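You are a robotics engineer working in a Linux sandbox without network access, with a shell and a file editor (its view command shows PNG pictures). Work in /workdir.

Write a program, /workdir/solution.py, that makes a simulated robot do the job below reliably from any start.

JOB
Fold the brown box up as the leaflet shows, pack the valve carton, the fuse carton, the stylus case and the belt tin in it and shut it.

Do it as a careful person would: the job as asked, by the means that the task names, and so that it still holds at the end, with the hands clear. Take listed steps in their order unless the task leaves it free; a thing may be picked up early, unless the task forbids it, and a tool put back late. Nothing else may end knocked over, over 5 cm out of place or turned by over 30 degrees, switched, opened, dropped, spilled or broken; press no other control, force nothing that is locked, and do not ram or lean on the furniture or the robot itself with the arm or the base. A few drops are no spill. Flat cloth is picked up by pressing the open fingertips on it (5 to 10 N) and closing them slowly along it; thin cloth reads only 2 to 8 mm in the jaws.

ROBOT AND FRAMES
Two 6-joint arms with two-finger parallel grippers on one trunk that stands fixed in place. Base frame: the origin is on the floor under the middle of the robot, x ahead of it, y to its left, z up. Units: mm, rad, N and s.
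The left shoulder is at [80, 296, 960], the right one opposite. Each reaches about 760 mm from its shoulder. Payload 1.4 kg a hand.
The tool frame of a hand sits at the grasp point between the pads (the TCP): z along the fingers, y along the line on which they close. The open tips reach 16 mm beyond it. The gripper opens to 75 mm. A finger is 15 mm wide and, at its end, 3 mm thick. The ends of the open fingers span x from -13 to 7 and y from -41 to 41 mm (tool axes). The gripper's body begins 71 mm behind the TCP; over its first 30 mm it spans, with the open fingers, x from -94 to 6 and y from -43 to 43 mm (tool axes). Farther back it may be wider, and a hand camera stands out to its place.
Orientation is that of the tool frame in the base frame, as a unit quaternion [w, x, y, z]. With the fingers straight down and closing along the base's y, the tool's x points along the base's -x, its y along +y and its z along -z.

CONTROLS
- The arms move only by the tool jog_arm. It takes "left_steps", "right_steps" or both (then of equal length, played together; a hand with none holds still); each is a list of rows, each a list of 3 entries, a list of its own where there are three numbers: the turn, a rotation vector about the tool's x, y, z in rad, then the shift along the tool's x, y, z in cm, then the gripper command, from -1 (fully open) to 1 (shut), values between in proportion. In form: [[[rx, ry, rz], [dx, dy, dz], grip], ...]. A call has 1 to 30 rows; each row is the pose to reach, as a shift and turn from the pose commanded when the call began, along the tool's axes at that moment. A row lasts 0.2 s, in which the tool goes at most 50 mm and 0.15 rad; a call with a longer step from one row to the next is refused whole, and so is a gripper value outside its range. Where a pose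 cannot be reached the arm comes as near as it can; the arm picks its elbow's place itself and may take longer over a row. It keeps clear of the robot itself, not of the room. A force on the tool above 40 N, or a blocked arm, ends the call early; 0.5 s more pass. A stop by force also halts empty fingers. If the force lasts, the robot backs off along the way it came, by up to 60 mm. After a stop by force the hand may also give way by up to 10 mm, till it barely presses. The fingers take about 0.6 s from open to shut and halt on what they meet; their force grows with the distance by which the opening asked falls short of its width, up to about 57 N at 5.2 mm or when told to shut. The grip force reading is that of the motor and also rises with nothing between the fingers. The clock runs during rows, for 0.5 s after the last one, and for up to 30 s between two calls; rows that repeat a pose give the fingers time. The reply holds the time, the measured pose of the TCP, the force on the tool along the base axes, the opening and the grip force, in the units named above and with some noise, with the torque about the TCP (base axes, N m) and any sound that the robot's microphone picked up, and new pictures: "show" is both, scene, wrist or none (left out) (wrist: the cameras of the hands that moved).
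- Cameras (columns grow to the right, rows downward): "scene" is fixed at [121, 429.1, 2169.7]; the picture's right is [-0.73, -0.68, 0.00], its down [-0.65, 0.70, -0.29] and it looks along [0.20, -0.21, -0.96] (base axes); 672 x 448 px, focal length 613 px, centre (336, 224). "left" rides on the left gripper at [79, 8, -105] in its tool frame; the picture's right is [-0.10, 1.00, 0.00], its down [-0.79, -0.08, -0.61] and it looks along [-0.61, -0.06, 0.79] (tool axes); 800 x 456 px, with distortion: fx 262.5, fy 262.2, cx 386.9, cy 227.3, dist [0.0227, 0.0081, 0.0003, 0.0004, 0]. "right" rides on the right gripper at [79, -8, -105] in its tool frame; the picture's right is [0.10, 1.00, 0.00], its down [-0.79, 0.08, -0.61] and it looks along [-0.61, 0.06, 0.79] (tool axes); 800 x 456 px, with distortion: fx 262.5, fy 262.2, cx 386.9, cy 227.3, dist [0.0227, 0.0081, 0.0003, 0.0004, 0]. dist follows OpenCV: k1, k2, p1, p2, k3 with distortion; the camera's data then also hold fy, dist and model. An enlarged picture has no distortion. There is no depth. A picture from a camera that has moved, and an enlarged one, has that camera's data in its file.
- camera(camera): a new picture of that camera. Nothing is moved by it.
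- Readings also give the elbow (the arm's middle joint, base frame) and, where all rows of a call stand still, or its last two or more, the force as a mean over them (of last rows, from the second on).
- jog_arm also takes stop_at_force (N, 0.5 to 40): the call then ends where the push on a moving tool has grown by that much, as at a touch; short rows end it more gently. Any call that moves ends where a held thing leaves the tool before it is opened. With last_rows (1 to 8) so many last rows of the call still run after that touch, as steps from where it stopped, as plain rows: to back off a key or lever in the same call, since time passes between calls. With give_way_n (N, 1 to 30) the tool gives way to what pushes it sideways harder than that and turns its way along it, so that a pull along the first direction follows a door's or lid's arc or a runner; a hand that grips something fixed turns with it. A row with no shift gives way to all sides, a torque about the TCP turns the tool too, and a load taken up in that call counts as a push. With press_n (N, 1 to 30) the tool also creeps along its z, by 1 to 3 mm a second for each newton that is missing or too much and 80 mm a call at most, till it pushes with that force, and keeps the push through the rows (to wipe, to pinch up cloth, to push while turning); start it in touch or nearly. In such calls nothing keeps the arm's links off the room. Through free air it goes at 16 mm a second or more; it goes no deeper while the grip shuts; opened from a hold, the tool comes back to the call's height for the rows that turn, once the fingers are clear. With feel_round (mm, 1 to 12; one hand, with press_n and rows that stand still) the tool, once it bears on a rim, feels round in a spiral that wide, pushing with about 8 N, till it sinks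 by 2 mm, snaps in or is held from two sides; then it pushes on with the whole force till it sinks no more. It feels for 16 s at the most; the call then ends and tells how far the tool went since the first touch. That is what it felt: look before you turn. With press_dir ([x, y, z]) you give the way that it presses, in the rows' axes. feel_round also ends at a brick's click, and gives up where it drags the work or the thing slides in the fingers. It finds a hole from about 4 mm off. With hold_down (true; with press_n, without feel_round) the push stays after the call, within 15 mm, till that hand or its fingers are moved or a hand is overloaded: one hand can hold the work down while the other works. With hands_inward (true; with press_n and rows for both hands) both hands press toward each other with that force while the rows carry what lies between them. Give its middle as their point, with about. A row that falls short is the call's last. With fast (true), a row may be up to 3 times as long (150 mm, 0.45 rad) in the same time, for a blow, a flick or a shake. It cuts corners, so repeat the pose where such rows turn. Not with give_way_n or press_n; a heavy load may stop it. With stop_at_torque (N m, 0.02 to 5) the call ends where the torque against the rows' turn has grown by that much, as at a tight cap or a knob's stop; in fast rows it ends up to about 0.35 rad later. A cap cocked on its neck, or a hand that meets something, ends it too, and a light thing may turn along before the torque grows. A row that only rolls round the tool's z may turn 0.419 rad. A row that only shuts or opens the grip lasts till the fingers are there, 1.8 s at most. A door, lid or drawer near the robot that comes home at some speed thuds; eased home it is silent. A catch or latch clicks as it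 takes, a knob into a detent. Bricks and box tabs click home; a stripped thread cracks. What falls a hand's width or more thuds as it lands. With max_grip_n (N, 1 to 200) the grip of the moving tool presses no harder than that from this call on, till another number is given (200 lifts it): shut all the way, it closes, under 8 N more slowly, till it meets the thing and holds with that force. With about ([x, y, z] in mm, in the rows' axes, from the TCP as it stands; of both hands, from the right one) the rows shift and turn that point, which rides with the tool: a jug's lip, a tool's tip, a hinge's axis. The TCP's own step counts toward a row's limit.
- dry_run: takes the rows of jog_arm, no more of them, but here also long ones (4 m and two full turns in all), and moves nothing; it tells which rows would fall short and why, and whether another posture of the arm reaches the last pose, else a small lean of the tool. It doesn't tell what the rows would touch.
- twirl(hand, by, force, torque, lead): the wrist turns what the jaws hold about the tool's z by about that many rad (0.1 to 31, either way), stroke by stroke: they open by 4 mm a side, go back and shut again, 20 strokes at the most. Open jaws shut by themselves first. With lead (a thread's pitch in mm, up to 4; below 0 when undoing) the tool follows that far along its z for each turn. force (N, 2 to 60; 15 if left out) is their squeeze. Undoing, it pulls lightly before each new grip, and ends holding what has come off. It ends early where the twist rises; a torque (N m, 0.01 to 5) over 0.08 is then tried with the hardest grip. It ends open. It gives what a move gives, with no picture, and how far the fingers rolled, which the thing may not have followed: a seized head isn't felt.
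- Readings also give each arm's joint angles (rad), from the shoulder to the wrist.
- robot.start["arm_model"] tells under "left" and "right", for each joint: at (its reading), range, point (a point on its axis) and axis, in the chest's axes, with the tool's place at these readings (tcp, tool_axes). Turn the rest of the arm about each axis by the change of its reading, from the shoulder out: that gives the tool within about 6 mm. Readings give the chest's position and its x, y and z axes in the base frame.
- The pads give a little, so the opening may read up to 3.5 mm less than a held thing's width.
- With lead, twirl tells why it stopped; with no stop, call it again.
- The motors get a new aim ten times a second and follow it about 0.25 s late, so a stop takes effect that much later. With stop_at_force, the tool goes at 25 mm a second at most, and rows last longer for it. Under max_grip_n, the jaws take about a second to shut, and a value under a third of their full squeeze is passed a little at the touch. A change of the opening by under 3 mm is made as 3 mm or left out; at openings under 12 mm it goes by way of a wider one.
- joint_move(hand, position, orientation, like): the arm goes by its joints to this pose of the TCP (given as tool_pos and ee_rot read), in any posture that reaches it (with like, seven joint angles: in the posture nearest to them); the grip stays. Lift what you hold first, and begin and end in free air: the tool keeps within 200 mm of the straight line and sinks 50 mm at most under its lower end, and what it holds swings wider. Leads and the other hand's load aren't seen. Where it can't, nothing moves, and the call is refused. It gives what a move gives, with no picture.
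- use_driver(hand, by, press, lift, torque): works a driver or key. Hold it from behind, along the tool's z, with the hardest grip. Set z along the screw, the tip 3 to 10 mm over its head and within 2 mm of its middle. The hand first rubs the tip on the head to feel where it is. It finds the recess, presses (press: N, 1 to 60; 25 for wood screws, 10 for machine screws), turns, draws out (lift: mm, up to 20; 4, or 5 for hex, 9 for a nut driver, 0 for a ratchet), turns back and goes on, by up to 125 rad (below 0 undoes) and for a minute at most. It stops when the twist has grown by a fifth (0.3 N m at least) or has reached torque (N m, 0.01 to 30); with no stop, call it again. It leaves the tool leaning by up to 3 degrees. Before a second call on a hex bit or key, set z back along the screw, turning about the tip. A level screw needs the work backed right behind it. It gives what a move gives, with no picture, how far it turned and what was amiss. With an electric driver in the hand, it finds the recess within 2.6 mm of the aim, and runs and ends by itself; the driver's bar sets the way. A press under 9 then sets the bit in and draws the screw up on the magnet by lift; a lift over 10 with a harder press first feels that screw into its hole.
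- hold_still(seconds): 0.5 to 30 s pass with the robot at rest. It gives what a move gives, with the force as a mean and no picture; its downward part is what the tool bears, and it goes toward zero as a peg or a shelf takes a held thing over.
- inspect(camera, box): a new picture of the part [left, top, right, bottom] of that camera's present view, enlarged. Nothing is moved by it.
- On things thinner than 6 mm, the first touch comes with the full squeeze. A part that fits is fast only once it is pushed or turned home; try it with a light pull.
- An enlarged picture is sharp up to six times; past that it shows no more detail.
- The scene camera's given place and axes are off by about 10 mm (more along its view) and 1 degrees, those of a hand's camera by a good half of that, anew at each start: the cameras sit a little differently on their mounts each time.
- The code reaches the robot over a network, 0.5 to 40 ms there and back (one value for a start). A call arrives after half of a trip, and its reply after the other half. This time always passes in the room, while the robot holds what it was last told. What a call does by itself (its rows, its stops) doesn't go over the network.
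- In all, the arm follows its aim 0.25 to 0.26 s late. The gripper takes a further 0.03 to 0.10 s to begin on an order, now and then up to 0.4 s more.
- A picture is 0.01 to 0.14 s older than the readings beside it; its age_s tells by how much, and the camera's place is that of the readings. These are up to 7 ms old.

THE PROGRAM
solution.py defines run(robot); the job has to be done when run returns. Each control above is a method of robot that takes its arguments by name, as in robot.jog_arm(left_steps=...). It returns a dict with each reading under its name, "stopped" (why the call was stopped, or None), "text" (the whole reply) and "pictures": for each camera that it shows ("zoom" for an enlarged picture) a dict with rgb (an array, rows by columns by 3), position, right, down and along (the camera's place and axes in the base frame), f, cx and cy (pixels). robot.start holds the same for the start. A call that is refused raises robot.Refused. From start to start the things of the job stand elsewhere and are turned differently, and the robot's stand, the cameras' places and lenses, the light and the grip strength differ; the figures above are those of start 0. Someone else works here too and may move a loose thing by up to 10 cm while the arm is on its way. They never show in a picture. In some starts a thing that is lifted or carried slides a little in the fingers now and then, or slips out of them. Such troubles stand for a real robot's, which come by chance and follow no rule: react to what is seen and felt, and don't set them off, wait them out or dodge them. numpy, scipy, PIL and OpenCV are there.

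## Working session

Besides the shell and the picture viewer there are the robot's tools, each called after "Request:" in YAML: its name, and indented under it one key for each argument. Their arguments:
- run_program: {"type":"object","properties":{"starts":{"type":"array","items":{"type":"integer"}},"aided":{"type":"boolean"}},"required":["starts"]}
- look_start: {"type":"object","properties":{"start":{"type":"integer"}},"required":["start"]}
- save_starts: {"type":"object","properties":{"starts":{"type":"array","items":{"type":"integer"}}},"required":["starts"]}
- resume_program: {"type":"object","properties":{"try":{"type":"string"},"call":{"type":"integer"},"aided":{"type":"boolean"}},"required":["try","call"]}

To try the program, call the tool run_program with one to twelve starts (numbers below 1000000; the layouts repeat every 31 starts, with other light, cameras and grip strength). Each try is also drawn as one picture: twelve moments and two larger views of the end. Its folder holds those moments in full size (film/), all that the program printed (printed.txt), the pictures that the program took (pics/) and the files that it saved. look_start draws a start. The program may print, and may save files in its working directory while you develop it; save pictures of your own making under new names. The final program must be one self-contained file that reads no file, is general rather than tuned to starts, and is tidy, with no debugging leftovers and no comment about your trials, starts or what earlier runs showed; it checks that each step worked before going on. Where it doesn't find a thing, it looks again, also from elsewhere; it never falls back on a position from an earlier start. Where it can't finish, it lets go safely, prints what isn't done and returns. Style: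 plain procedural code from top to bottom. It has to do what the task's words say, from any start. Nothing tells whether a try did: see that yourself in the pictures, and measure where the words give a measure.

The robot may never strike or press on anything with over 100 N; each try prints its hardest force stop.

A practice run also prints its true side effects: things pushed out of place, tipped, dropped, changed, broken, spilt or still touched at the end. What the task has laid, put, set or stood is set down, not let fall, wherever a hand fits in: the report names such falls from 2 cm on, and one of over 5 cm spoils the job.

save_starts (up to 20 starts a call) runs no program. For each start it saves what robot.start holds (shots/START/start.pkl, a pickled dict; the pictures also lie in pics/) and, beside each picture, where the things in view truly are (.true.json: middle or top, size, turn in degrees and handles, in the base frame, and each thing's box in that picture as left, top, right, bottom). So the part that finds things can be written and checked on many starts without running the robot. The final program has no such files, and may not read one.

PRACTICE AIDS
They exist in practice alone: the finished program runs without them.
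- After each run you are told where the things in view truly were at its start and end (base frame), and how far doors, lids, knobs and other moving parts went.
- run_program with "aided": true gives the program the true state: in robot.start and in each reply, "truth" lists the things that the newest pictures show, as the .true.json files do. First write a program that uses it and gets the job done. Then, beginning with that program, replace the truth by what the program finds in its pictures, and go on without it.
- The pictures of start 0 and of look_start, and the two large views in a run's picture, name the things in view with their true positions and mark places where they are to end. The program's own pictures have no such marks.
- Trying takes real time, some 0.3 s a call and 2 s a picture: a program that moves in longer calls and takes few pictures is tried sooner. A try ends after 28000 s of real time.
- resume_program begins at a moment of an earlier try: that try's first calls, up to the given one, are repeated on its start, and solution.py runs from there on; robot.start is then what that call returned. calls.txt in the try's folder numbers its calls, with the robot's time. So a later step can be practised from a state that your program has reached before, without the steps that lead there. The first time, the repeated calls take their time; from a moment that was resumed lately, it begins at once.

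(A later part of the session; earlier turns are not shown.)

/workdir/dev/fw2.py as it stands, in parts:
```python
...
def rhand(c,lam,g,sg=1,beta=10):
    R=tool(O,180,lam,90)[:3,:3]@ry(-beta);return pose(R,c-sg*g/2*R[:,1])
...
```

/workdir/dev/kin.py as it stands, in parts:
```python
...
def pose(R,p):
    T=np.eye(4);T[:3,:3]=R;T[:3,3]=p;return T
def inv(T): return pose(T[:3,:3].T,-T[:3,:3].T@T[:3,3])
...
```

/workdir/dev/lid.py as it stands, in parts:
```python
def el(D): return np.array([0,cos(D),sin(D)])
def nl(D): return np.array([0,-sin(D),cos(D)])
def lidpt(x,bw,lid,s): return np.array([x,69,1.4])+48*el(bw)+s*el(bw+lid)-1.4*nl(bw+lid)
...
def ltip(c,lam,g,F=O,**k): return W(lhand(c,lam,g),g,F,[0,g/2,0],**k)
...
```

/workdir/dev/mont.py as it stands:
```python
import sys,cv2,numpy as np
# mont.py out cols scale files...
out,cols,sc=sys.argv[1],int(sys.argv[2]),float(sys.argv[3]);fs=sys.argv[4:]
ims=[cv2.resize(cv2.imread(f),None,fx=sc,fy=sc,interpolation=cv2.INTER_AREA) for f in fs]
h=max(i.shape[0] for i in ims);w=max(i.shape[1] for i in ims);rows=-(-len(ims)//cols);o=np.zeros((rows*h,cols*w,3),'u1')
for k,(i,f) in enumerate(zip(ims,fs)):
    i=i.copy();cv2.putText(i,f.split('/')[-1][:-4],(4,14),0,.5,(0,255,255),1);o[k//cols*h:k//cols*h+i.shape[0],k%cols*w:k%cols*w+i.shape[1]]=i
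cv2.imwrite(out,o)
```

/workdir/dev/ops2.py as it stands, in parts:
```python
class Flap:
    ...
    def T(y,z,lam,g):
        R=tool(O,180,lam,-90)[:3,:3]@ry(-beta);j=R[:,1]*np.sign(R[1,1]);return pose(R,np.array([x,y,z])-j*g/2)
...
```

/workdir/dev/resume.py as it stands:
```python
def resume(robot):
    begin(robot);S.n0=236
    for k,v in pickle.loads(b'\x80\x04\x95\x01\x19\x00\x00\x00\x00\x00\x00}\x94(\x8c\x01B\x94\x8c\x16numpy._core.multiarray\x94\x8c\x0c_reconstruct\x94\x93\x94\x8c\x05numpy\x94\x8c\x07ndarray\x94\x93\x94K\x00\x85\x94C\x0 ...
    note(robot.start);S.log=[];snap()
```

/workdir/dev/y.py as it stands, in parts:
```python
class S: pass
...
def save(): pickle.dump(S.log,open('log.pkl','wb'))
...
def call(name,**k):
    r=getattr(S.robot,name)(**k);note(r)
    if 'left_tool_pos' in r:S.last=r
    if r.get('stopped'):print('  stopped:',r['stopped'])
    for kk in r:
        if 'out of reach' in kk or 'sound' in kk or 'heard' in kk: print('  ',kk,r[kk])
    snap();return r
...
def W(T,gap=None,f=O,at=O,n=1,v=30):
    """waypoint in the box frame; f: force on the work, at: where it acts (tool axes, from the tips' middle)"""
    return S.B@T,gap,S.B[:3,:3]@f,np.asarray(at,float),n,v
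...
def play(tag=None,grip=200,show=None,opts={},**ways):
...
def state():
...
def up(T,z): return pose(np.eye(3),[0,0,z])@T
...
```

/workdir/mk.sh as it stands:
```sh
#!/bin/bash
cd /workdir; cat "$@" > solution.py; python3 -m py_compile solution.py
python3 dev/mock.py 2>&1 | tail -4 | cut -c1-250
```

View /workdir/pics/leaf.png

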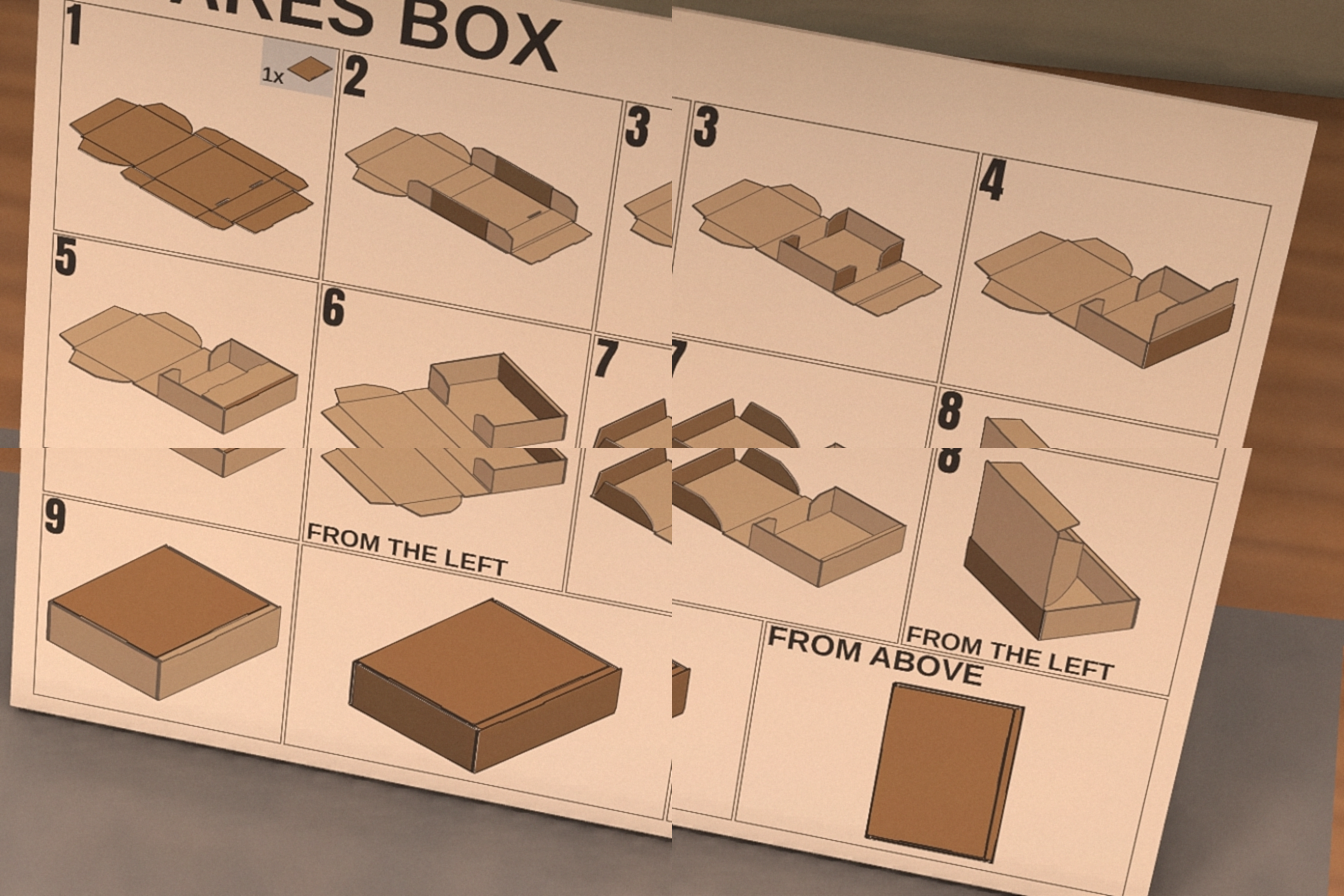

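```bash
cd /workdir && cat runs/044_start2/printed.txt | cut -c1-200; ls runs/044_start2 runs/044_start2/pics runs/044_start2/film; cat dev/res.py; cat dev/pin.py; cat dev/e15.py dev/e16.py; cat dev/mock.py
```

```text
#238 grip L d[-2.1  1.2 -1.1] F[ 1 -1  1] g8.9/50  LS91 RS89 LB78 RF90 RB77 FW90 WT83 IW97 box351,171,742,y-11,t0
#239 carry L d[-1.7 -0.1 -1. ] F[-4  1  0] g8.9/50  box388,151,743,y2,t0
#240 tip L d[ 0.1 -6.  -4.2] F[ 3 -2  6] g9.2/50  WT85 BW11 box389,150,755,y3,t11
#241 tip L d[-1.8 -6.1 -1.7] F[ 2 -2  6] g9.2/50  IW95 BW17 box387,153,771,y3,t22
#242 tip L d[-1.6 -7.4  3.9] F[ 2 -2  8] g10.0/50  LS89 LB80 RB79 WT86 BW20 box387,160,789,y3,t33
#243 tip L d[-1.5 -7.9  7. ] F[-1 -2 13] g10.7/51  RB80 BW25 box386,170,803,y2,t43
#244 tip L d[-2.8 -1.2 -3.2] F[ 1  0 11] g8.9/50  LB87 RB87 WT80 IW100 BW59 LID4 box385,183,800,y2,t59
#245 tip L d[-2.6  0.1 -3. ] F[-1 -1  9] g8.9/50  BW71 box385,196,807,y2,t71
#246 tip L d[-3.9 -0.6 -3.6] F[-4  0  9] g8.9/50  LB89 RB89 BW83 box385,210,810,y2,t83
#247 down L d[-2.  -0.5 -1.3] F[-3  2  0] g8.9/50  LB83 RB83 WT79 BW32 box388,152,742,y3,t0
#248 carry L d[-1.2  0.8 -0.8] F[ 3 -2 -2] g8.9/50  box388,153,742,y-10,t0
#249 let L d[-0.5 -0.7  0.9] F[ 0  1 -1] g30.3/0 
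#253 hold R d[-3.  -4.  -7.3] F[-1 -5 11] g0.0/38  LW88 FL94
#255 raise L d[ 0.2  0.9 -1.4] F[1 3 3] g75.1/0  LID38 RW89
#256 wings L d[ 0.6  2.1 -3. ] F[0 1 2] g74.7/1  LID56

#258 away R d[-1.3 -1.2 -1.8] F[ 2  2 -1] g0.0/39 L d[ 0.2  1.6 -5. ] F[1 1 1] g74.7/0  LF90 LB90
#259 lid62 L d[-0.6  2.8 -5.8] F[-1  2  2] g74.7/0  LID65
#260 lid68 L d[-0.4  3.8 -4.8] F[2 2 3] g74.7/0  LID71
#261 lid74 L d[2.3 4.3 5. ] F[ 1  5 10] g74.4/0  box389,150,741,y-9,t0
#262 lid80 L d[ 6.3  0.1 15.5] F[-2  5 14] g74.4/0  BW90 box392,140,741,y-9,t0
#263 lid86 L d[10.7 -3.5 26.9] F[-3  6 18] g74.0/0  WT81 IW98 box396,131,741,y-11,t0
#264 lid90 L d[12.7 -7.2 34.3] F[-3  7 20] g73.6/0  WT82 IW97 box398,126,741,y-11,t0
#265 press L d[ 8.5 -6.6 27.7] F[-3  7 27] g73.3/0  WT87 IW92

#267 off L d[-0.8 -0.   1. ] F[ 0  0 -3] g74.7/0  LB87 BW56 LID43 box395,56,741,y13,t0

runs/044_start2:
calls.txt
film
film.png
log.pkl
pics
printed.txt
solution.py

runs/044_start2/film:
00_437s.png
01_461s.png
02_486s.png
03_541s.png
04_571s.png
05_575s.png
06_576s.png
07_577s.png
08_579s.png
09_581s.png
10_587s.png
11_592s.png

runs/044_start2/pics:
290_left.json
290_left.png
313_right.json
313_right.png
314_left.json
314_left.png
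314_right.json
314_right.png
315_scene.json
315_scene.png
316_scene.json
316_scene.png
317_scene.json
317_scene.png
318_scene.json
318_scene.png
319_scene.json
319_scene.png
320_scene.json
320_scene.png
322_right.json
322_right.png
323_left.json
323_left.png
323_scene.json
323_scene.png
325_right.json
325_right.png
import sys,pickle,numpy as np
run,c=sys.argv[1],int(sys.argv[2]);n0=int(sys.argv[3]) if len(sys.argv)>3 else 0
L=pickle.load(open(f'/workdir/runs/{run}/log.pkl','rb'));d=L[c-n0];d.pop('r');d['scene']={k:(v if k!='rgb' else np.zeros((v.shape[0],v.shape[1],0))) for k,v in d['scene'].items()}
open('/workdir/dev/resume.py','w').write(f"def resume(robot):\n    begin(robot);S.n0={c}\n    for k,v in pickle.loads({pickle.dumps(d)!r}).items():setattr(S,k,v)\n    note(robot.start);S.log=[];snap()\n")
class Panel:
    def __init__(s,key,H,out,L,cam,slant=0,h='left'):
        s.key=key;s.H=np.r_[H,0];s.out=out;s.u=azv(out);s.L=L;s.cam=cam;s.h=h;s.slant=slant;s.y=np.sign(tool(O,cam)[:3,1]@s.u)
    def P(s,d,a,g,z=2.8):
        return tool(s.H+s.u*(-d+g/2*cos(a))+Z*(z+g/2*sin(a)),s.cam,a,s.out+180)@pose(ry(-s.slant),O)@pose(np.eye(3),[0,0,-6*abs(sin(s.slant))])
    def W(s,d,a,g,N=0,push=0,z=2.8,ask=None,share=1,**k): return W(s.P(d,a,g,z),g if ask is None else ask,-N*Z-push*s.u,[0,-s.y*g/2*share,0],**k)
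    def to(s,d,u,z,N,**k): return s.W(d,deg(np.arctan2(z-2.8,u+d)),min(75,np.hypot(u+d,z-2.8)),N,**k)
    def go(s,tag,ways,**k): return play(tag,**{s.h:ways},**k)
def reland(f,d,a,N,share=.4):
    f.go(None,[f.W(d,a,75,z=7,n=2),f.W(d,a,75,z=6,n=2),f.W(d,a,75,3,z=2,n=2,share=share),f.W(d,a,75,N,n=3,share=share)])
def ratchet2(f,d,t0,tilt,N=19,F=12,push=3):
    _,g=stuck(f,d,t0,-2.5,-2.5);reland(f,d,-2.5,N)
    f.go('close',[f.W(d,-2.5,g,N,push,ask=0,share=.5),f.W(d,-2.5,g,N,push,ask=0,share=.5,n=4)],grip=F)
    f.go('tilt',[f.W(d,a,stuck(f,d,t0,-2.5,a)[1],N,push,ask=0) for a in np.linspace(-2.5,tilt,7)[1:]],grip=F)
    f.go('back',[f.W(d,tilt-5,75,10,n=2),f.W(d,-2.5,75,5,n=4,share=.5)])
def over2(f,t0,N=19):
    d=75-6-f.L*cos(t0);reland(f,d,0,N,.7)
    f.go('over',[f.W(d,a,stuck(f,d,t0,0,a)[1]-4,N,3,n=2 if a==0 else 1) for a in (0,5,10,15,20,25,30)]+[f.W(d,a,g,N,3) for a,g in lin(6,(30,34),(stuck(f,d,t0,0,30)[1]-4,24))]+[f.W(d,34,24,N,3,n=2)])
    f.go('open',[f.W(d,30,50,12,n=3),f.W(d,18,75,8,n=3)])
def flatten(f,d=45,N=16,times=3):
    reland(f,d,16,N,1)
    arc=[(12,24),(3,27),(-6,26),(-13,22.5),(-19,18),(-24,13)]
    for c in range(times):
        f.go('crease',[f.to(d,u,z,N,push=2) for u,z in arc]+[f.to(d+3,-27,9,N,share=0),f.to(d+10,-28,6,N,share=-.5),f.to(d+10,-28,4,N+3,share=-1,n=3)])
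        f.go('ease',[f.to(d+5,-27,9,N,share=0)]+[f.to(d,u,z,N*.8) for u,z in arc[::-1]]+[f.to(d,22,22,N*.8,n=2)])
    f.go('off',[f.to(d,22,22,0,n=2),f.W(d,10,75,z=55,v=15)]);resetbox()
def crease(f,tilts=(18,32)):
    d=min(27,75-f.L-7);travel(f.h,f.P(d,-2.5,75,25),75)
    for a in tilts:ratchet2(f,d,max(0,ang(f.key)),a)
    over2(f,max(20,ang(f.key)));flatten(f)
def stroke(f,t0=0,tilt=34,N=19):
    d=min(24,75-8-f.L*cos(t0));g=d+f.L*cos(t0);reland(f,d,-2.5,N)
    f.go('close',[f.W(d,-2.5,g-4,N,2,share=.5),f.W(d,-2.5,g-4,N,3,share=.5,n=2)])
    ways=[]
    for s in np.arange(1,9)/8:
        a=-2.5+s*(tilt+2.5);dd=d-3-s*(d-9);ways.append(f.W(dd,a,stuck(f,dd,t0,-2.5,a)[1],N,3))
    f.go('stroke',ways);peek()
    f.go('back',[f.W(dd,tilt-5,75,8,n=3),f.W(d,0,75,0,z=7,n=4)]);peek()
def peek(): call('camera',camera='left');print('    ',state())
def G(s,th,r): return tool(s.H+[0,0,1.4]+r*(Z*sin(th)+s.u*cos(th)),s.cam,th-90,s.out+180)
Panel.G=G
def crease(f,lam=20,top=122):
    travel(f.h,f.P(24,-2.5,75,25),75);stroke(f);resetbox()
    if ang(f.key)<17:stroke(f,ang(f.key));resetbox()
    r=face(f,max(8,ang(f.key)),lam)
    f.go('fold',[W(f.G(t,r)) for t in np.r_[np.arange(84,top,6.5),top,top]])
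    f.go(None,[W(f.G(t,r)) for t in np.r_[np.arange(top,74,-6.5),74]]+[W(f.G(74,r),30),W(f.G(74,r),n=2),W(f.G(74,r+35),v=12),W(f.P(45,16,75,45),75)]);peek();resetbox()
    flatten(f);peek()
def run(robot):
    resume(robot);x=5
    P=lambda y,z:np.array([x,y,z]);top=lambda a,b,c,s:wallpt(x,a,b,c,s)-1.4*nv(a+b+c)
    step=lambda c,l,g,sg,n:(rhand(c,l,g,sg),g,[0,sg*g/2,0],n)
    L=lambda N,Fy=0,**k:W(sidegrip(92),f=np.array([0,-Fy,-N]),**k)
    try:
        F=follow('right',[step(top(90,95,c,28),-15,50,1,nv(185+c*.5)) for c in (15,25,35)],4,12,tag='IW')
        c=top(90,95,35,28)
        play('narrow',right=[rtip(c,l,g,F*nv(200)) for l,g in lin(4,(-15,-5),(50,37))])
        F=follow('right',[step(P(-34,z),-5,37,1,-Z) for z in (24,18,12,6,3)],F,16,tag='plunge')
        call('camera',camera='right')
        mid=lambda g,z,l,D,ask:W(rhand(np.array([x,-70.4+g/2,z]),l,0),ask,np.array([0,0,-D]))
        play('squeeze',right=[mid(g,4,-3,0,0) for g in (37,30,20,10,10,10,10)],show='wrist')
        play('open',right=[W(rhand(np.array([x,-65.5,10]),0,0),25,n=3),W(rhand(np.array([x,-65.5,80]),0,0),v=15)],show='wrist')
        play('off',left=[L(0,n=2),W(sidegrip(88),30,n=3),W(up(sidegrip(88),60),v=15)],show='both')
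    finally: save()
def run(robot):
    resume(robot);resetbox()
    try:
        T=rhand(np.array([5,-64.5,51]),-10,0)
        play(right=[W(up(T,20),0,n=4),W(T,n=4)]);play('press',right=[W(T,f=-22*Z,n=8),W(T,f=-22*Z,n=2)],show='wrist');play('up',right=[W(T,n=4),W(up(T,35))],show='wrist')
        travel('right',tool([120,-380,150],180));resetbox()
        fold(Flap('LW',[-92.2,195],180,41,270),Bp(322,155,-22),N=20,tilts=(18,30))
        fold(Flap('RW',[92.2,195],0,41,270),None,None,lam=14,tilts=(20,36),N=18)
        fold(Flap('FL',[-10,246],90,39.6,180),None,Bp(385,150,-19),lam=25,tilts=(18,30),N=20)
    finally: save()
"""kinematic stand-in for the robot: catches Python and reach errors only"""
import sys,pickle,json,runpy,io,contextlib,os,numpy as np
sys.path.insert(0,'/workdir/dev');from kin import *
class Robot:
    class Refused(Exception):pass
    def __init__(s,n):
        s.start=pickle.load(open(f'/workdir/shots/{n}/start.pkl','rb'));s.start['truth']=json.load(open(f'/workdir/shots/{n}/pics/000_scene.true.json'))['things'];s.r=dict(s.start);s.n=0;s.rows=0
        s.T={h:fk(h,np.array(s.r[h+'_joint angles'])[J]) for h in HANDS}
    def jog_arm(s,**k):
        s.n+=1;s.r=dict(s.r,stopped=None)
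        for h in HANDS:
            if h+'_steps' in k:
                assert len(k[h+'_steps'])<=30;r,d,g=k[h+'_steps'][-1];s.T[h]=T=s.T[h]@pose(rotv(r),np.array(d)*10);q=ik(h,T)[0];n=len(k[h+'_steps'])
                s.r[h+'_joint angles']=list(np.insert(q,2,0));s.r[h+'_tool_pos']=T[:3,3];s.r[h+'_ee_rot']=np.roll(Rot.from_matrix(T[:3,:3]).as_quat(),1);s.r[h+'_finger_gap']=(1-g)*37.5
        s.rows+=n;return s.r
    def inspect(s,**k):return s.r
    camera=hold_still=dry_run=inspect
g=runpy.run_path('/workdir/solution.py');R=Robot(int(sys.argv[1]) if len(sys.argv)>1 else 2);os.chdir('/tmp')
g['run'].__globals__['resetbox']=lambda:None
if 'resume' in g:
    g['resume'](R);R.T={h:g['S'].cmd[h] for h in HANDS};R.start['truth']=list(g['S'].truth.values());R.r['truth']=R.start['truth']
with contextlib.redirect_stdout(io.StringIO()): g['run'](R)
print('mock ok',R.n,'calls',R.rows,'rows')
```

```bash
cd /workdir && python3 dev/mont.py pics/m.png 2 1.0 runs/044_start2/pics/313_right.png runs/044_start2/pics/314_right.png runs/044_start2/pics/314_left.png runs/044_start2/pics/322_right.png; cat runs/044_start2/calls.txt | tail -35 | cut -c1-120
```

```text
235 527.4 s jog_arm
236 527.4 s camera
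237 531.1 s jog_arm
238 533.8 s jog_arm
239 535.6 s jog_arm
240 536.9 s jog_arm
241 538.2 s jog_arm
242 539.6 s jog_arm
243 540.9 s jog_arm
244 542.3 s jog_arm
245 543.6 s jog_arm
246 545.0 s jog_arm
247 548.5 s jog_arm
248 550.2 s jog_arm
249 552.4 s jog_arm
250 553.9 s jog_arm
251 558.1 s jog_arm
252 561.9 s jog_arm
253 565.7 s jog_arm
254 567.6 s jog_arm
255 570.6 s jog_arm
256 572.1 s jog_arm
257 572.2 s camera
258 573.9 s jog_arm
259 575.1 s jog_arm
260 576.3 s jog_arm
261 577.5 s jog_arm
262 578.6 s jog_arm
263 579.8 s jog_arm
264 581.0 s jog_arm
265 583.1 s jog_arm
266 583.2 s camera
267 586.5 s jog_arm
268 592.1 s hold_still
269 592.1 s camera
```

View /workdir/pics/m.png

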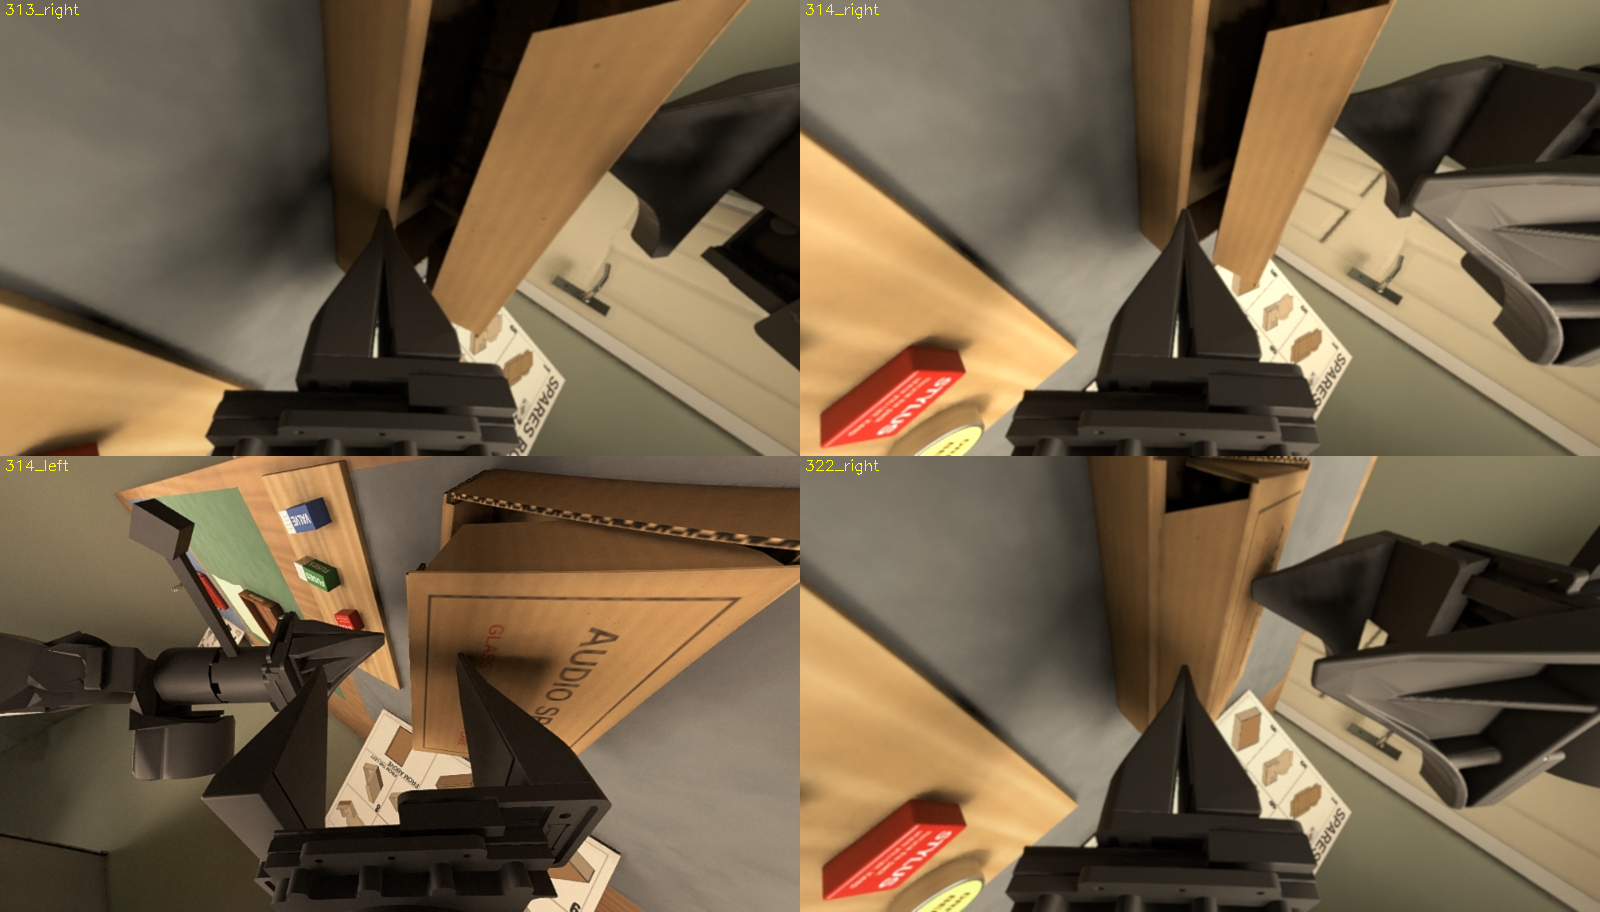

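```bash
cd /workdir && python3 dev/res.py 044_start2 258 236 && cat > dev/e20.py <<'EOF'
def run(robot):
    resume(robot);x=-40
    try:
        for a,b in ((86,66),(82,76),(80,84),(80,90),(82,92),(86,92)):
            play(f'lid{a},{b}',left=[ltip(lidpt(x,a,b,108),45,75,-3*Z,n=3)]);call('camera',camera='right');print('   ',state())
        play('press',left=[ltip(lidpt(x,90,90,108),45,75,np.array([0,-1,-8]),n=8)]);call('camera',camera='right');print(state())
        play('press',left=[ltip(lidpt(x,90,90,108),45,75,np.array([0,-3,-18]),n=8)]);call('camera',camera='right');print(state())
        play('off',left=[ltip(lidpt(x,90,90,108),45,75,n=5),ltip(lidpt(x,90,90,108)+[0,0,110],35,75,v=12)],show='both');call('hold_still',seconds=5);call('camera',camera='right');print(state())
    finally: save()
EOF
./mk.sh dev/kin.py dev/y.py dev/ops2.py dev/fw2.py dev/lid.py dev/resume.py dev/e20.py
```

```text
mock ok 9 calls 48 rows
```

Request:
resume_program:
  try: "044_start2"
  call: 258
  aided: true

```text
start 2: the program ran to its end; ended at 594 s after 19 calls; force stops 0; side effects: spares box lid is still touched; picture: runs/045_start2/film.png
truly, at the start (base frame, mm): brown box middle [432.0, 160.0, 741.0], turned 8.0 degrees; valve carton middle [302.0, -117.0, 762.0], turned -84.0 degrees; brown box inside top [432.0, 162.0, 743.0], turned 8.0 degrees; fuse carton middle [371.0, -142.0, 762.0], turned -99.0 degrees; stylus case middle [442.0, -107.0, 760.0], turned -78.0 degrees; belt tin middle [516.0, -137.0, 759.0], turned -90.0 degrees; brown box left side middle [313.0, 143.0, 741.0], turned to 0.0 degrees (shut 90.0, open 0.0); brown box left front ear middle [327.0, 49.0, 741.0], turned to -0.0 degrees (shut 90.0, open 0.0);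 brown box left back ear middle [300.0, 235.0, 741.0], turned to 0.0 degrees (shut 90.0, open 0.0); brown box front wall middle [446.0, 68.0, 741.0], turned to -0.0 degrees (shut 90.0, open 0.0); brown box wall top middle [449.0, 40.0, 741.0], turned to -0.0 degrees (shut 90.0, open 0.0); brown box back wall middle [419.0, 252.0, 741.0], turned to -0.0 degrees (shut 90.0, open 0.0); brown box inner wall middle [453.0, 14.0, 741.0], turned to -0.0 degrees (shut 90.0, open 0.0); brown box left lid wing middle [298.0, 327.0, 741.0], turned to 0.0 degrees (shut 90.0, open 0.0); putty tin middle [520.0, -375.0, 757.0], turned -100.0 degrees; brown box lid middle [407.0, 339.0, 741.0], turned to -0.0 degrees (shut 90.0, open 0.0)
truly, at the end (base frame, mm): brown box middle [386.0, 85.0, 741.0], turned 6.0 degrees; valve carton middle [302.0, -117.0, 762.0], turned -84.0 degrees; brown box inside top [386.0, 87.0, 743.0], turned 6.0 degrees; fuse carton middle [371.0, -142.0, 762.0], turned -99.0 degrees; stylus case middle [442.0, -107.0, 760.0], turned -78.0 degrees; belt tin middle [516.0, -137.0, 759.0], turned -90.0 degrees; brown box wall top middle [393.0, 20.0, 789.0], turned to 90.9 degrees (shut 90.0, open 0.0); brown box lid flap middle [383.0, 109.0, 895.0], turned to 93.4 degrees (shut 90.0, open 0.0); brown box inner wall middle [393.0, 24.0, 766.0], turned to 88.3 degrees (shut 90.0, open 0.0); brown box front wall middle [393.0, 16.0, 766.0], turned to 89.4 degrees (shut 90.0, open 0.0); brown box left front ear middle [326.0, 12.0, 766.0], turned to 89.6 degrees (shut 90.0, open 0.0); brown box left lid wing middle [288.0, 123.0, 840.0], turned to 87.5 degrees (shut 90.0, open 0.0); brown box lid middle [378.0, 151.0, 844.0], turned to 48.0 degrees (shut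 90.0, open 0.0); brown box left side middle [290.0, 75.0, 766.0], turned to 89.2 degrees (shut 90.0, open 0.0); brown box left back ear middle [309.0, 144.0, 766.0], turned to 87.6 degrees (shut 90.0, open 0.0); brown box right side middle [482.0, 96.0, 766.0], turned to 89.2 degrees (shut 90.0, open 0.0)
truly, parts that move: brown box left side turns from 90 (shut) to 0 (open) degrees: 0 at the start, 0 to 90.7 on the way, 89.2 at the end; brown box left front ear turns from 90 (shut) to 0 (open) degrees: -0 at the start, -0 to 89.6 on the way, 89.6 at the end; brown box left back ear turns from 90 (shut) to 0 (open) degrees: 0 at the start, 0 to 90.1 on the way, 87.6 at the end; brown box front wall turns from 90 (shut) to 0 (open) degrees: -0 at the start, -0 to 90.6 on the way, 89.4 at the end; brown box wall top turns from 90 (shut) to 0 (open) degrees: -0 at the start, -0 to 90.9 on the way, 90.9 at the end; brown box back wall turns from 90 (shut) to 0 (open) degrees: -0 at the start, -0.4 to 83.2 on the way, 31.4 at the end; brown box inner wall turns from 90 (shut) to 0 (open) degrees: -0 at the start, -0 to 101.5 on the way, 88.3 at the end; brown box left lid wing turns from 90 (shut) to 0 (open) degrees: 0 at the start, 0 to 87.6 on the way, 87.5 at the end
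#259 lid86,66 L d[-1.5  2.3 -5.2] F[0 1 2] g74.7/0  LS89 LF90 LB90 FW90 WT79 IW100 LID64 LW88 RW89 FL94 box388,154,741,y-10,t0
    
#261 lid82,76 L d[-1.6  2.2 -4.4] F[1 1 2] g74.7/0  LID70
    
#263 lid80,84 L d[-1.3  3.3  4. ] F[-2  3 10] g74.4/0 
    
#265 lid80,90 L d[ 3.3  0.1 15.1] F[-2  5 15] g74.4/0  box392,145,741,y-10,t0
    
#267 lid82,92 L d[ 5.6 -0.1 21.6] F[-4  7 17] g74.0/0  box394,141,741,y-9,t0
    
#269 lid86,92 L d[10.4 -3.1 29.7] F[-5  7 20] g74.0/0  WT82 IW98 box398,132,741,y-10,t0
    
#271 press L d[11.  -1.1 32. ] F[-4 11 26] g73.6/0  WT86 IW94 box398,130,741,y-10,t0

#273 press L d[ 6.8 -1.9 25.8] F[-5 13 34] g73.3/0  WT90 IW89

#275 off L d[-1.4 -0.   2. ] F[-4  1 -2] g74.7/0  RS89 LB88 LID48 box386,85,741,y6,t0
```

```bash
cd /workdir
cat > dev/e20.py <<'EOF'
def flappt(x,bw,lid,fl,s): return np.array([x,69,1.4])+48*el(bw)+129*el(bw+lid)+s*el(bw+lid+fl)-1.4*nl(bw+lid+fl)
def run(robot):
    resume(robot);x=-40
    R=lambda b,fl,F=0,off=0,**k:W(rhand(flappt(10,90,b,fl,25)+[0,-off,0],-45,0,beta=5),0,np.array([0,F,0.]),**k)
    L=lambda b,Fy,Fz,**k:ltip(lidpt(x,90,b,108),45,75,np.array([0,-Fy,-Fz]),**k)
    try:
        play('near',left=[L(62,0,3,n=4)],right=[R(65,94,0,15,n=4)],show='wrist')
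        play('push',left=[L(62,2,3,n=5)],right=[R(65,106,3,n=5)],show='wrist')
        for b in (70,76):play(f'lid{b}',left=[L(b,2,3.5,n=3)],right=[R(b,106,3,n=3)],show='wrist')
        play('away',left=[L(78,0,3.5,n=4)],right=[R(76,94,0,25,n=4)],show='wrist')
        play('shut',left=[L(90,0,4,n=6)],show='wrist')
        play('press',left=[L(90,0,10,n=6)]);call('camera',camera='right');print(state())
        play('press',left=[L(90,0,20,n=6)]);call('camera',camera='right');print(state())
        play('off',left=[L(90,0,0,n=5),ltip(lidpt(x,90,90,108)+[0,0,110],35,75,v=12)],show='both');call('hold_still',seconds=5);call('camera',camera='right');print(state())
    finally: save()
EOF
./mk.sh dev/kin.py dev/y.py dev/ops2.py dev/fw2.py dev/lid.py dev/resume.py dev/e20.py
```

```text
mock ok 9 calls 51 rows
```

Request:
resume_program:
  try: "044_start2"
  call: 258
  aided: true

```text
start 2: the program ran to its end; ended at 595 s after 13 calls; force stops 0; side effects: spares box lid is still touched; picture: runs/046_start2/film.png
truly, at the start (base frame, mm): brown box middle [432.0, 160.0, 741.0], turned 8.0 degrees; valve carton middle [302.0, -117.0, 762.0], turned -84.0 degrees; brown box inside top [432.0, 162.0, 743.0], turned 8.0 degrees; fuse carton middle [371.0, -142.0, 762.0], turned -99.0 degrees; stylus case middle [442.0, -107.0, 760.0], turned -78.0 degrees; belt tin middle [516.0, -137.0, 759.0], turned -90.0 degrees; brown box left side middle [313.0, 143.0, 741.0], turned to 0.0 degrees (shut 90.0, open 0.0); brown box left front ear middle [327.0, 49.0, 741.0], turned to -0.0 degrees (shut 90.0, open 0.0); brown box left back ear middle [300.0, 235.0, 741.0], turned to 0.0 degrees (shut 90.0, open 0.0); brown box front wall middle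 [446.0, 68.0, 741.0], turned to -0.0 degrees (shut 90.0, open 0.0); brown box wall top middle [449.0, 40.0, 741.0], turned to -0.0 degrees (shut 90.0, open 0.0); brown box back wall middle [419.0, 252.0, 741.0], turned to -0.0 degrees (shut 90.0, open 0.0); brown box inner wall middle [453.0, 14.0, 741.0], turned to -0.0 degrees (shut 90.0, open 0.0); brown box left lid wing middle [298.0, 327.0, 741.0], turned to 0.0 degrees (shut 90.0, open 0.0); putty tin middle [520.0, -375.0, 757.0], turned -100.0 degrees; brown box lid middle [407.0, 339.0, 741.0], turned to -0.0 degrees (shut 90.0, open 0.0)
truly, at the end (base frame, mm): brown box middle [384.0, 98.0, 741.0], turned 15.0 degrees; valve carton middle [302.0, -117.0, 762.0], turned -84.0 degrees; brown box inside top [384.0, 99.0, 743.0], turned 15.0 degrees; fuse carton middle [371.0, -142.0, 762.0], turned -99.0 degrees; stylus case middle [442.0, -107.0, 760.0], turned -78.0 degrees; belt tin middle [516.0, -137.0, 759.0], turned -90.0 degrees; brown box wall top middle [401.0, 34.0, 789.0], turned to 91.1 degrees (shut 90.0, open 0.0); brown box inner wall middle [400.0, 38.0, 766.0], turned to 88.0 degrees (shut 90.0, open 0.0); brown box front wall middle [402.0, 31.0, 766.0], turned to 89.4 degrees (shut 90.0, open 0.0); brown box lid flap middle [380.0, 115.0, 893.0], turned to 92.0 degrees (shut 90.0, open 0.0); brown box left front ear middle [336.0, 17.0, 766.0], turned to 89.6 degrees (shut 90.0, open 0.0); brown box left side middle [291.0, 73.0, 766.0], turned to 89.3 degrees (shut 90.0, open 0.0); brown box left lid wing middle [283.0, 117.0, 839.0], turned to 87.5 degrees (shut 90.0, open 0.0); brown box lid middle [369.0, 158.0, 844.0], turned to 48.8 degrees (shut 90.0, open 0.0); brown box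 right side middle [478.0, 122.0, 766.0], turned to 89.3 degrees (shut 90.0, open 0.0); brown box left back ear middle [300.0, 144.0, 766.0], turned to 87.8 degrees (shut 90.0, open 0.0)
truly, parts that move: brown box left side turns from 90 (shut) to 0 (open) degrees: 0 at the start, 0 to 89.3 on the way, 89.3 at the end; brown box left front ear turns from 90 (shut) to 0 (open) degrees: -0 at the start, -0 to 89.6 on the way, 89.6 at the end; brown box left back ear turns from 90 (shut) to 0 (open) degrees: 0 at the start, 0 to 90.1 on the way, 87.8 at the end; brown box front wall turns from 90 (shut) to 0 (open) degrees: -0 at the start, -0 to 89.5 on the way, 89.4 at the end; brown box wall top turns from 90 (shut) to 0 (open) degrees: -0 at the start, -0 to 91.1 on the way, 91.1 at the end; brown box back wall turns from 90 (shut) to 0 (open) degrees: -0 at the start, -0 to 90.6 on the way, 65.9 at the end; brown box inner wall turns from 90 (shut) to 0 (open) degrees: -0 at the start, -0 to 100 on the way, 88 at the end; brown box left lid wing turns from 90 (shut) to 0 (open) degrees: 0 at the start, 0 to 87.5 on the way, 87.5 at the end
#259 near L d[-0.5  2.9 -5.9] F[1 2 3] g74.7/0 R d[ 0.  -0.2 -0.6] F[-1 -2  0] g0.0/39  LS89 RS89 LF90 LB90 FW90 WT79 IW100 BW90 LID65 LW88 FL94 box388,154,741,y-10,t0
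#260 push L d[-3.6 -0.1 -6.8] F[ 2  2 -2] g74.7/0 R d[-1.   6.1  7.6] F[-3 -4  1] g0.0/38  box383,158,741,y-5,t0
#261 lid70 L d[-4.   2.  -0.9] F[-1  4  7] g74.7/0 R d[-2.3  5.2  6.1] F[-1 -1  0] g0.0/39  LID71 box381,160,741,y-2,t0
#262 lid76 L d[-2.5  3.6  8.8] F[-5  6 13] g74.4/0 R d[-2.6  2.2  4. ] F[-1 -3  2] g0.0/39 
#263 away L d[ 0.2 -1.6 12.8] F[ 0  3 10] g74.4/0 R d[-0.4 -0.9 -2.5] F[2 2 0] g0.0/38  WT81 box382,151,741,y1,t0
#264 shut L d[ 7.  -7.5 34.2] F[-5  5 22] g73.6/0  WT84 IW96 box388,138,741,y0,t0
#265 press L d[ 6.4 -7.5 32.4] F[-4  7 26] g73.3/0  WT87 IW92

#267 press L d[ 3.2 -7.1 27.3] F[-6  8 34] g72.9/0  WT91 IW88

#269 off L d[-1.4  1.3  0.8] F[ 1  0 -2] g74.7/0  LB88 BW66 LID49 FL92 box384,98,741,y15,t0
```

```bash
cd /workdir && ls runs/046_start2/pics | grep png | tr '\n' ' '; python3 dev/mont.py pics/m.png 2 0.9 $(ls runs/046_start2/pics/*right.png | head -4)
```

```text
316_left.png 316_right.png 317_left.png 317_right.png 318_left.png 318_right.png 319_left.png 319_right.png 320_left.png 320_right.png 321_left.png 321_right.png 322_left.png 324_right.png 326_right.png 327_left.png 327_scene.png 329_right.png 
```

View /workdir/pics/m.png

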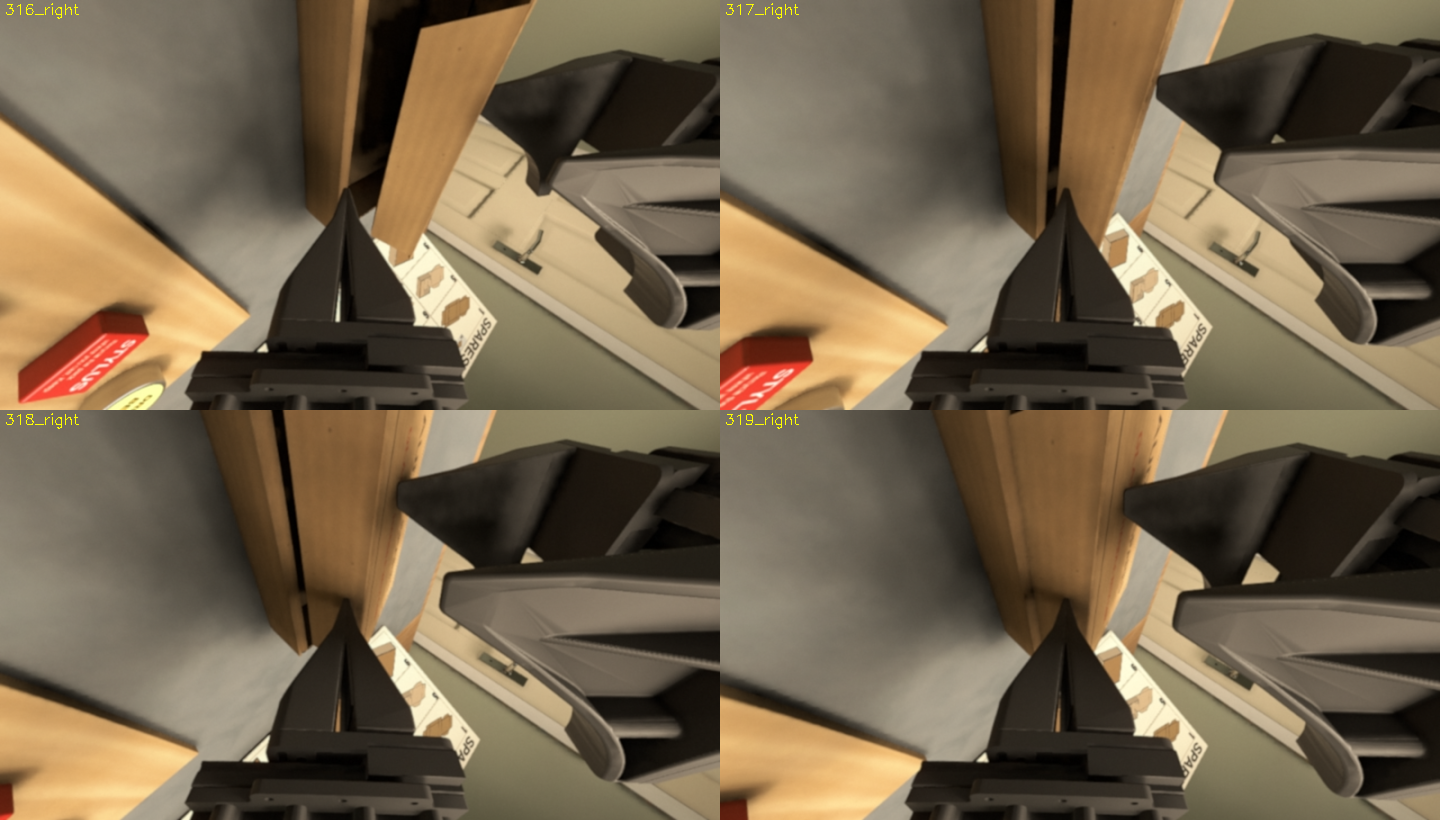

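```bash
cd /workdir
python3 dev/res.py 044_start2 256 236; cat > dev/e20.py <<'EOF'
def run(robot):
    resume(robot);x=-30;T=inv(S.B)@S.aim['right'][0]
    L=lambda b,s,l,g,Fz,Fy=0,**k:W(rhand(lidpt(x,90,b,s),l,g,1,8),g,np.array([0,Fy,-Fz]),[0,g/2,0],**k)
    try:
        play('slide',left=[L(56,66,45,75,4,2,n=8),L(56,66,45,75,4.5,0,n=3)],show='wrist')
        play('away',right=[W(T,n=2),W(T@pose(np.eye(3),[0,0,-110]),v=20)]);call('camera',camera='right');print('   ',state())
        play('over',left=[L(60,66,25,75,5,n=4),L(64,66,-5,75,5,n=6)],show='wrist');call('camera',camera='right');print('   ',state())
        play('pinch',left=[L(64,66,-5,g,5.5) for g in (70,66,62,58,54,50,50)],show='wrist');call('camera',camera='right');print('   ',state())
        play('in',left=[L(76,66,-12,50,6,n=6)],show='wrist');call('camera',camera='right');print('   ',state())
        play('open',left=[L(77,66,-12,75,6,n=4),L(78,66,22,75,6,n=6)],show='wrist');call('camera',camera='right');print('   ',state())
        play('shut',left=[L(90,66,15,75,8,n=6)]);call('camera',camera='right');print(state())
        play('press',left=[L(90,66,15,75,20,n=6)]);call('camera',camera='right');print(state())
        play('off',left=[L(90,66,15,75,0,n=5),W(up(rhand(lidpt(x,90,90,66),15,75,1,8),110),v=12)],show='both');call('hold_still',seconds=5);call('camera',camera='right');print(state())
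    finally: save()
EOF
./mk.sh dev/kin.py dev/y.py dev/ops2.py dev/fw2.py dev/lid.py dev/resume.py dev/e20.py
```

```text
mock ok 9 calls 79 rows
```

Request:
resume_program:
  try: "044_start2"
  call: 256
  aided: true

```text
start 2: the program ran to its end; ended at 599 s after 18 calls; force stops 0; side effects: spares box lid is still touched; picture: runs/047_start2/film.png
truly, at the start (base frame, mm): brown box middle [432.0, 160.0, 741.0], turned 8.0 degrees; valve carton middle [302.0, -117.0, 762.0], turned -84.0 degrees; brown box inside top [432.0, 162.0, 743.0], turned 8.0 degrees; fuse carton middle [371.0, -142.0, 762.0], turned -99.0 degrees; stylus case middle [442.0, -107.0, 760.0], turned -78.0 degrees; belt tin middle [516.0, -137.0, 759.0], turned -90.0 degrees; brown box left side middle [313.0, 143.0, 741.0], turned to 0.0 degrees (shut 90.0, open 0.0); brown box left front ear middle [327.0, 49.0, 741.0], turned to -0.0 degrees (shut 90.0, open 0.0); brown box left back ear middle [300.0, 235.0, 741.0], turned to 0.0 degrees (shut 90.0, open 0.0); brown box front wall middle [446.0, 68.0, 741.0], turned to -0.0 degrees (shut 90.0, open 0.0); brown box wall top middle [449.0, 40.0, 741.0], turned to -0.0 degrees (shut 90.0, open 0.0); brown box back wall middle [419.0, 252.0, 741.0], turned to -0.0 degrees (shut 90.0, open 0.0); brown box inner wall middle [453.0, 14.0, 741.0], turned to -0.0 degrees (shut 90.0, open 0.0); brown box left lid wing middle [298.0, 327.0, 741.0], turned to 0.0 degrees (shut 90.0, open 0.0); putty tin middle [520.0, -375.0, 757.0], turned -100.0 degrees; brown box lid middle [407.0, 339.0, 741.0], turned to -0.0 degrees (shut 90.0, open 0.0)
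truly, at the end (base frame, mm): brown box middle [385.0, 116.0, 741.0], turned -1.0 degrees; valve carton middle [302.0, -117.0, 762.0], turned -84.0 degrees; brown box inside top [385.0, 118.0, 743.0], turned -1.0 degrees; fuse carton middle [371.0, -142.0, 762.0], turned -99.0 degrees; stylus case middle [442.0, -107.0, 760.0], turned -78.0 degrees; belt tin middle [516.0, -137.0, 759.0], turned -90.0 degrees; brown box lid flap middle [386.0, 146.0, 891.0], turned to 94.0 degrees (shut 90.0, open 0.0); brown box lid middle [387.0, 188.0, 840.0], turned to 56.9 degrees (shut 90.0, open 0.0); brown box wall top middle [384.0, 50.0, 790.0], turned to 79.0 degrees (shut 90.0, open 0.0); brown box left lid wing middle [294.0, 172.0, 836.0], turned to 87.7 degrees (shut 90.0, open 0.0); brown box front wall middle [384.0, 47.0, 766.0], turned to 89.5 degrees (shut 90.0, open 0.0); brown box inner wall middle [384.0, 54.0, 767.0], turned to 100.0 degrees (shut 90.0, open 0.0); brown box left front ear middle [317.0, 51.0, 766.0], turned to 89.6 degrees (shut 90.0, open 0.0); brown box right lid wing middle [479.0, 169.0, 836.0], turned to 89.3 degrees (shut 90.0, open 0.0); brown box left back ear middle [317.0, 184.0, 766.0], turned to 87.1 degrees (shut 90.0, open 0.0); brown box left side middle [289.0, 118.0, 766.0], turned to 89.6 degrees (shut 90.0, open 0.0)
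truly, parts that move: brown box left side turns from 90 (shut) to 0 (open) degrees: 0 at the start, 0 to 90.7 on the way, 89.6 at the end; brown box left front ear turns from 90 (shut) to 0 (open) degrees: -0 at the start, -0 to 89.6 on the way, 89.6 at the end; brown box left back ear turns from 90 (shut) to 0 (open) degrees: 0 at the start, 0 to 91.9 on the way, 87.1 at the end; brown box front wall turns from 90 (shut) to 0 (open) degrees: -0 at the start, -0 to 90.6 on the way, 89.5 at the end; brown box wall top turns from 90 (shut) to 0 (open) degrees: -0 at the start, -0 to 86.4 on the way, 79 at the end; brown box back wall turns from 90 (shut) to 0 (open) degrees: -0 at the start, -0.4 to 90.6 on the way, 55.3 at the end; brown box inner wall turns from 90 (shut) to 0 (open) degrees: -0 at the start, -0 to 101.5 on the way, 100 at the end; brown box left lid wing turns from 90 (shut) to 0 (open) degrees: 0 at the start, 0 to 87.8 on the way, 87.7 at the end
#257 slide L d[-4.   3.6 -7.2] F[-1 -1  2] g74.7/0  LS89 LF90 LB90 FW90 WT79 IW100 LID60 LW88 RW89 FL94 box388,154,741,y-10,t0
#258 away R d[-1.8 -0.7 -1.4] F[ 3  3 -1] g0.0/39  BW90
    
#260 over L d[-4.9  0.5 -6.7] F[-3  3  0] g75.1/0  LID69
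    
#262 pinch L d[-3.9 -3.3  1.4] F[ 0 -2  6] g52.2/9  BW84 FL125 box388,151,741,y-10,t0
    
#264 in L d[-4.5 -2.8  5. ] F[-2 -1  8] g51.8/9  LID76
    
#266 open L d[-5.7  5.1 -7.9] F[-2 -1  2] g75.1/0  BW89 LID87 FL94 box385,150,741,y-9,t0
    
#268 shut L d[-5.9  3.1 -2.4] F[-5  3  7] g74.7/0  LB92 BW91 LID92

#270 press L d[-6.3  3.3 -4.2] F[ 1  0 21] g74.4/0 

#272 off L d[-0.3  1.4  0.7] F[-4  1 -2] g75.1/0  LB87 BW55 LID57 box385,116,741,y-1,t0
```

```bash
cd /workdir
ls runs/047_start2/pics | grep png | tr '\n' ' '; python3 dev/mont.py pics/m.png 2 0.9 $(ls runs/047_start2/pics/*right.png | sed -n '3p;6p;7p;8p')
```

```text
314_left.png 316_right.png 317_left.png 318_right.png 319_left.png 320_right.png 321_left.png 322_right.png 323_left.png 324_right.png 327_right.png 329_right.png 330_left.png 330_scene.png 332_right.png 
```

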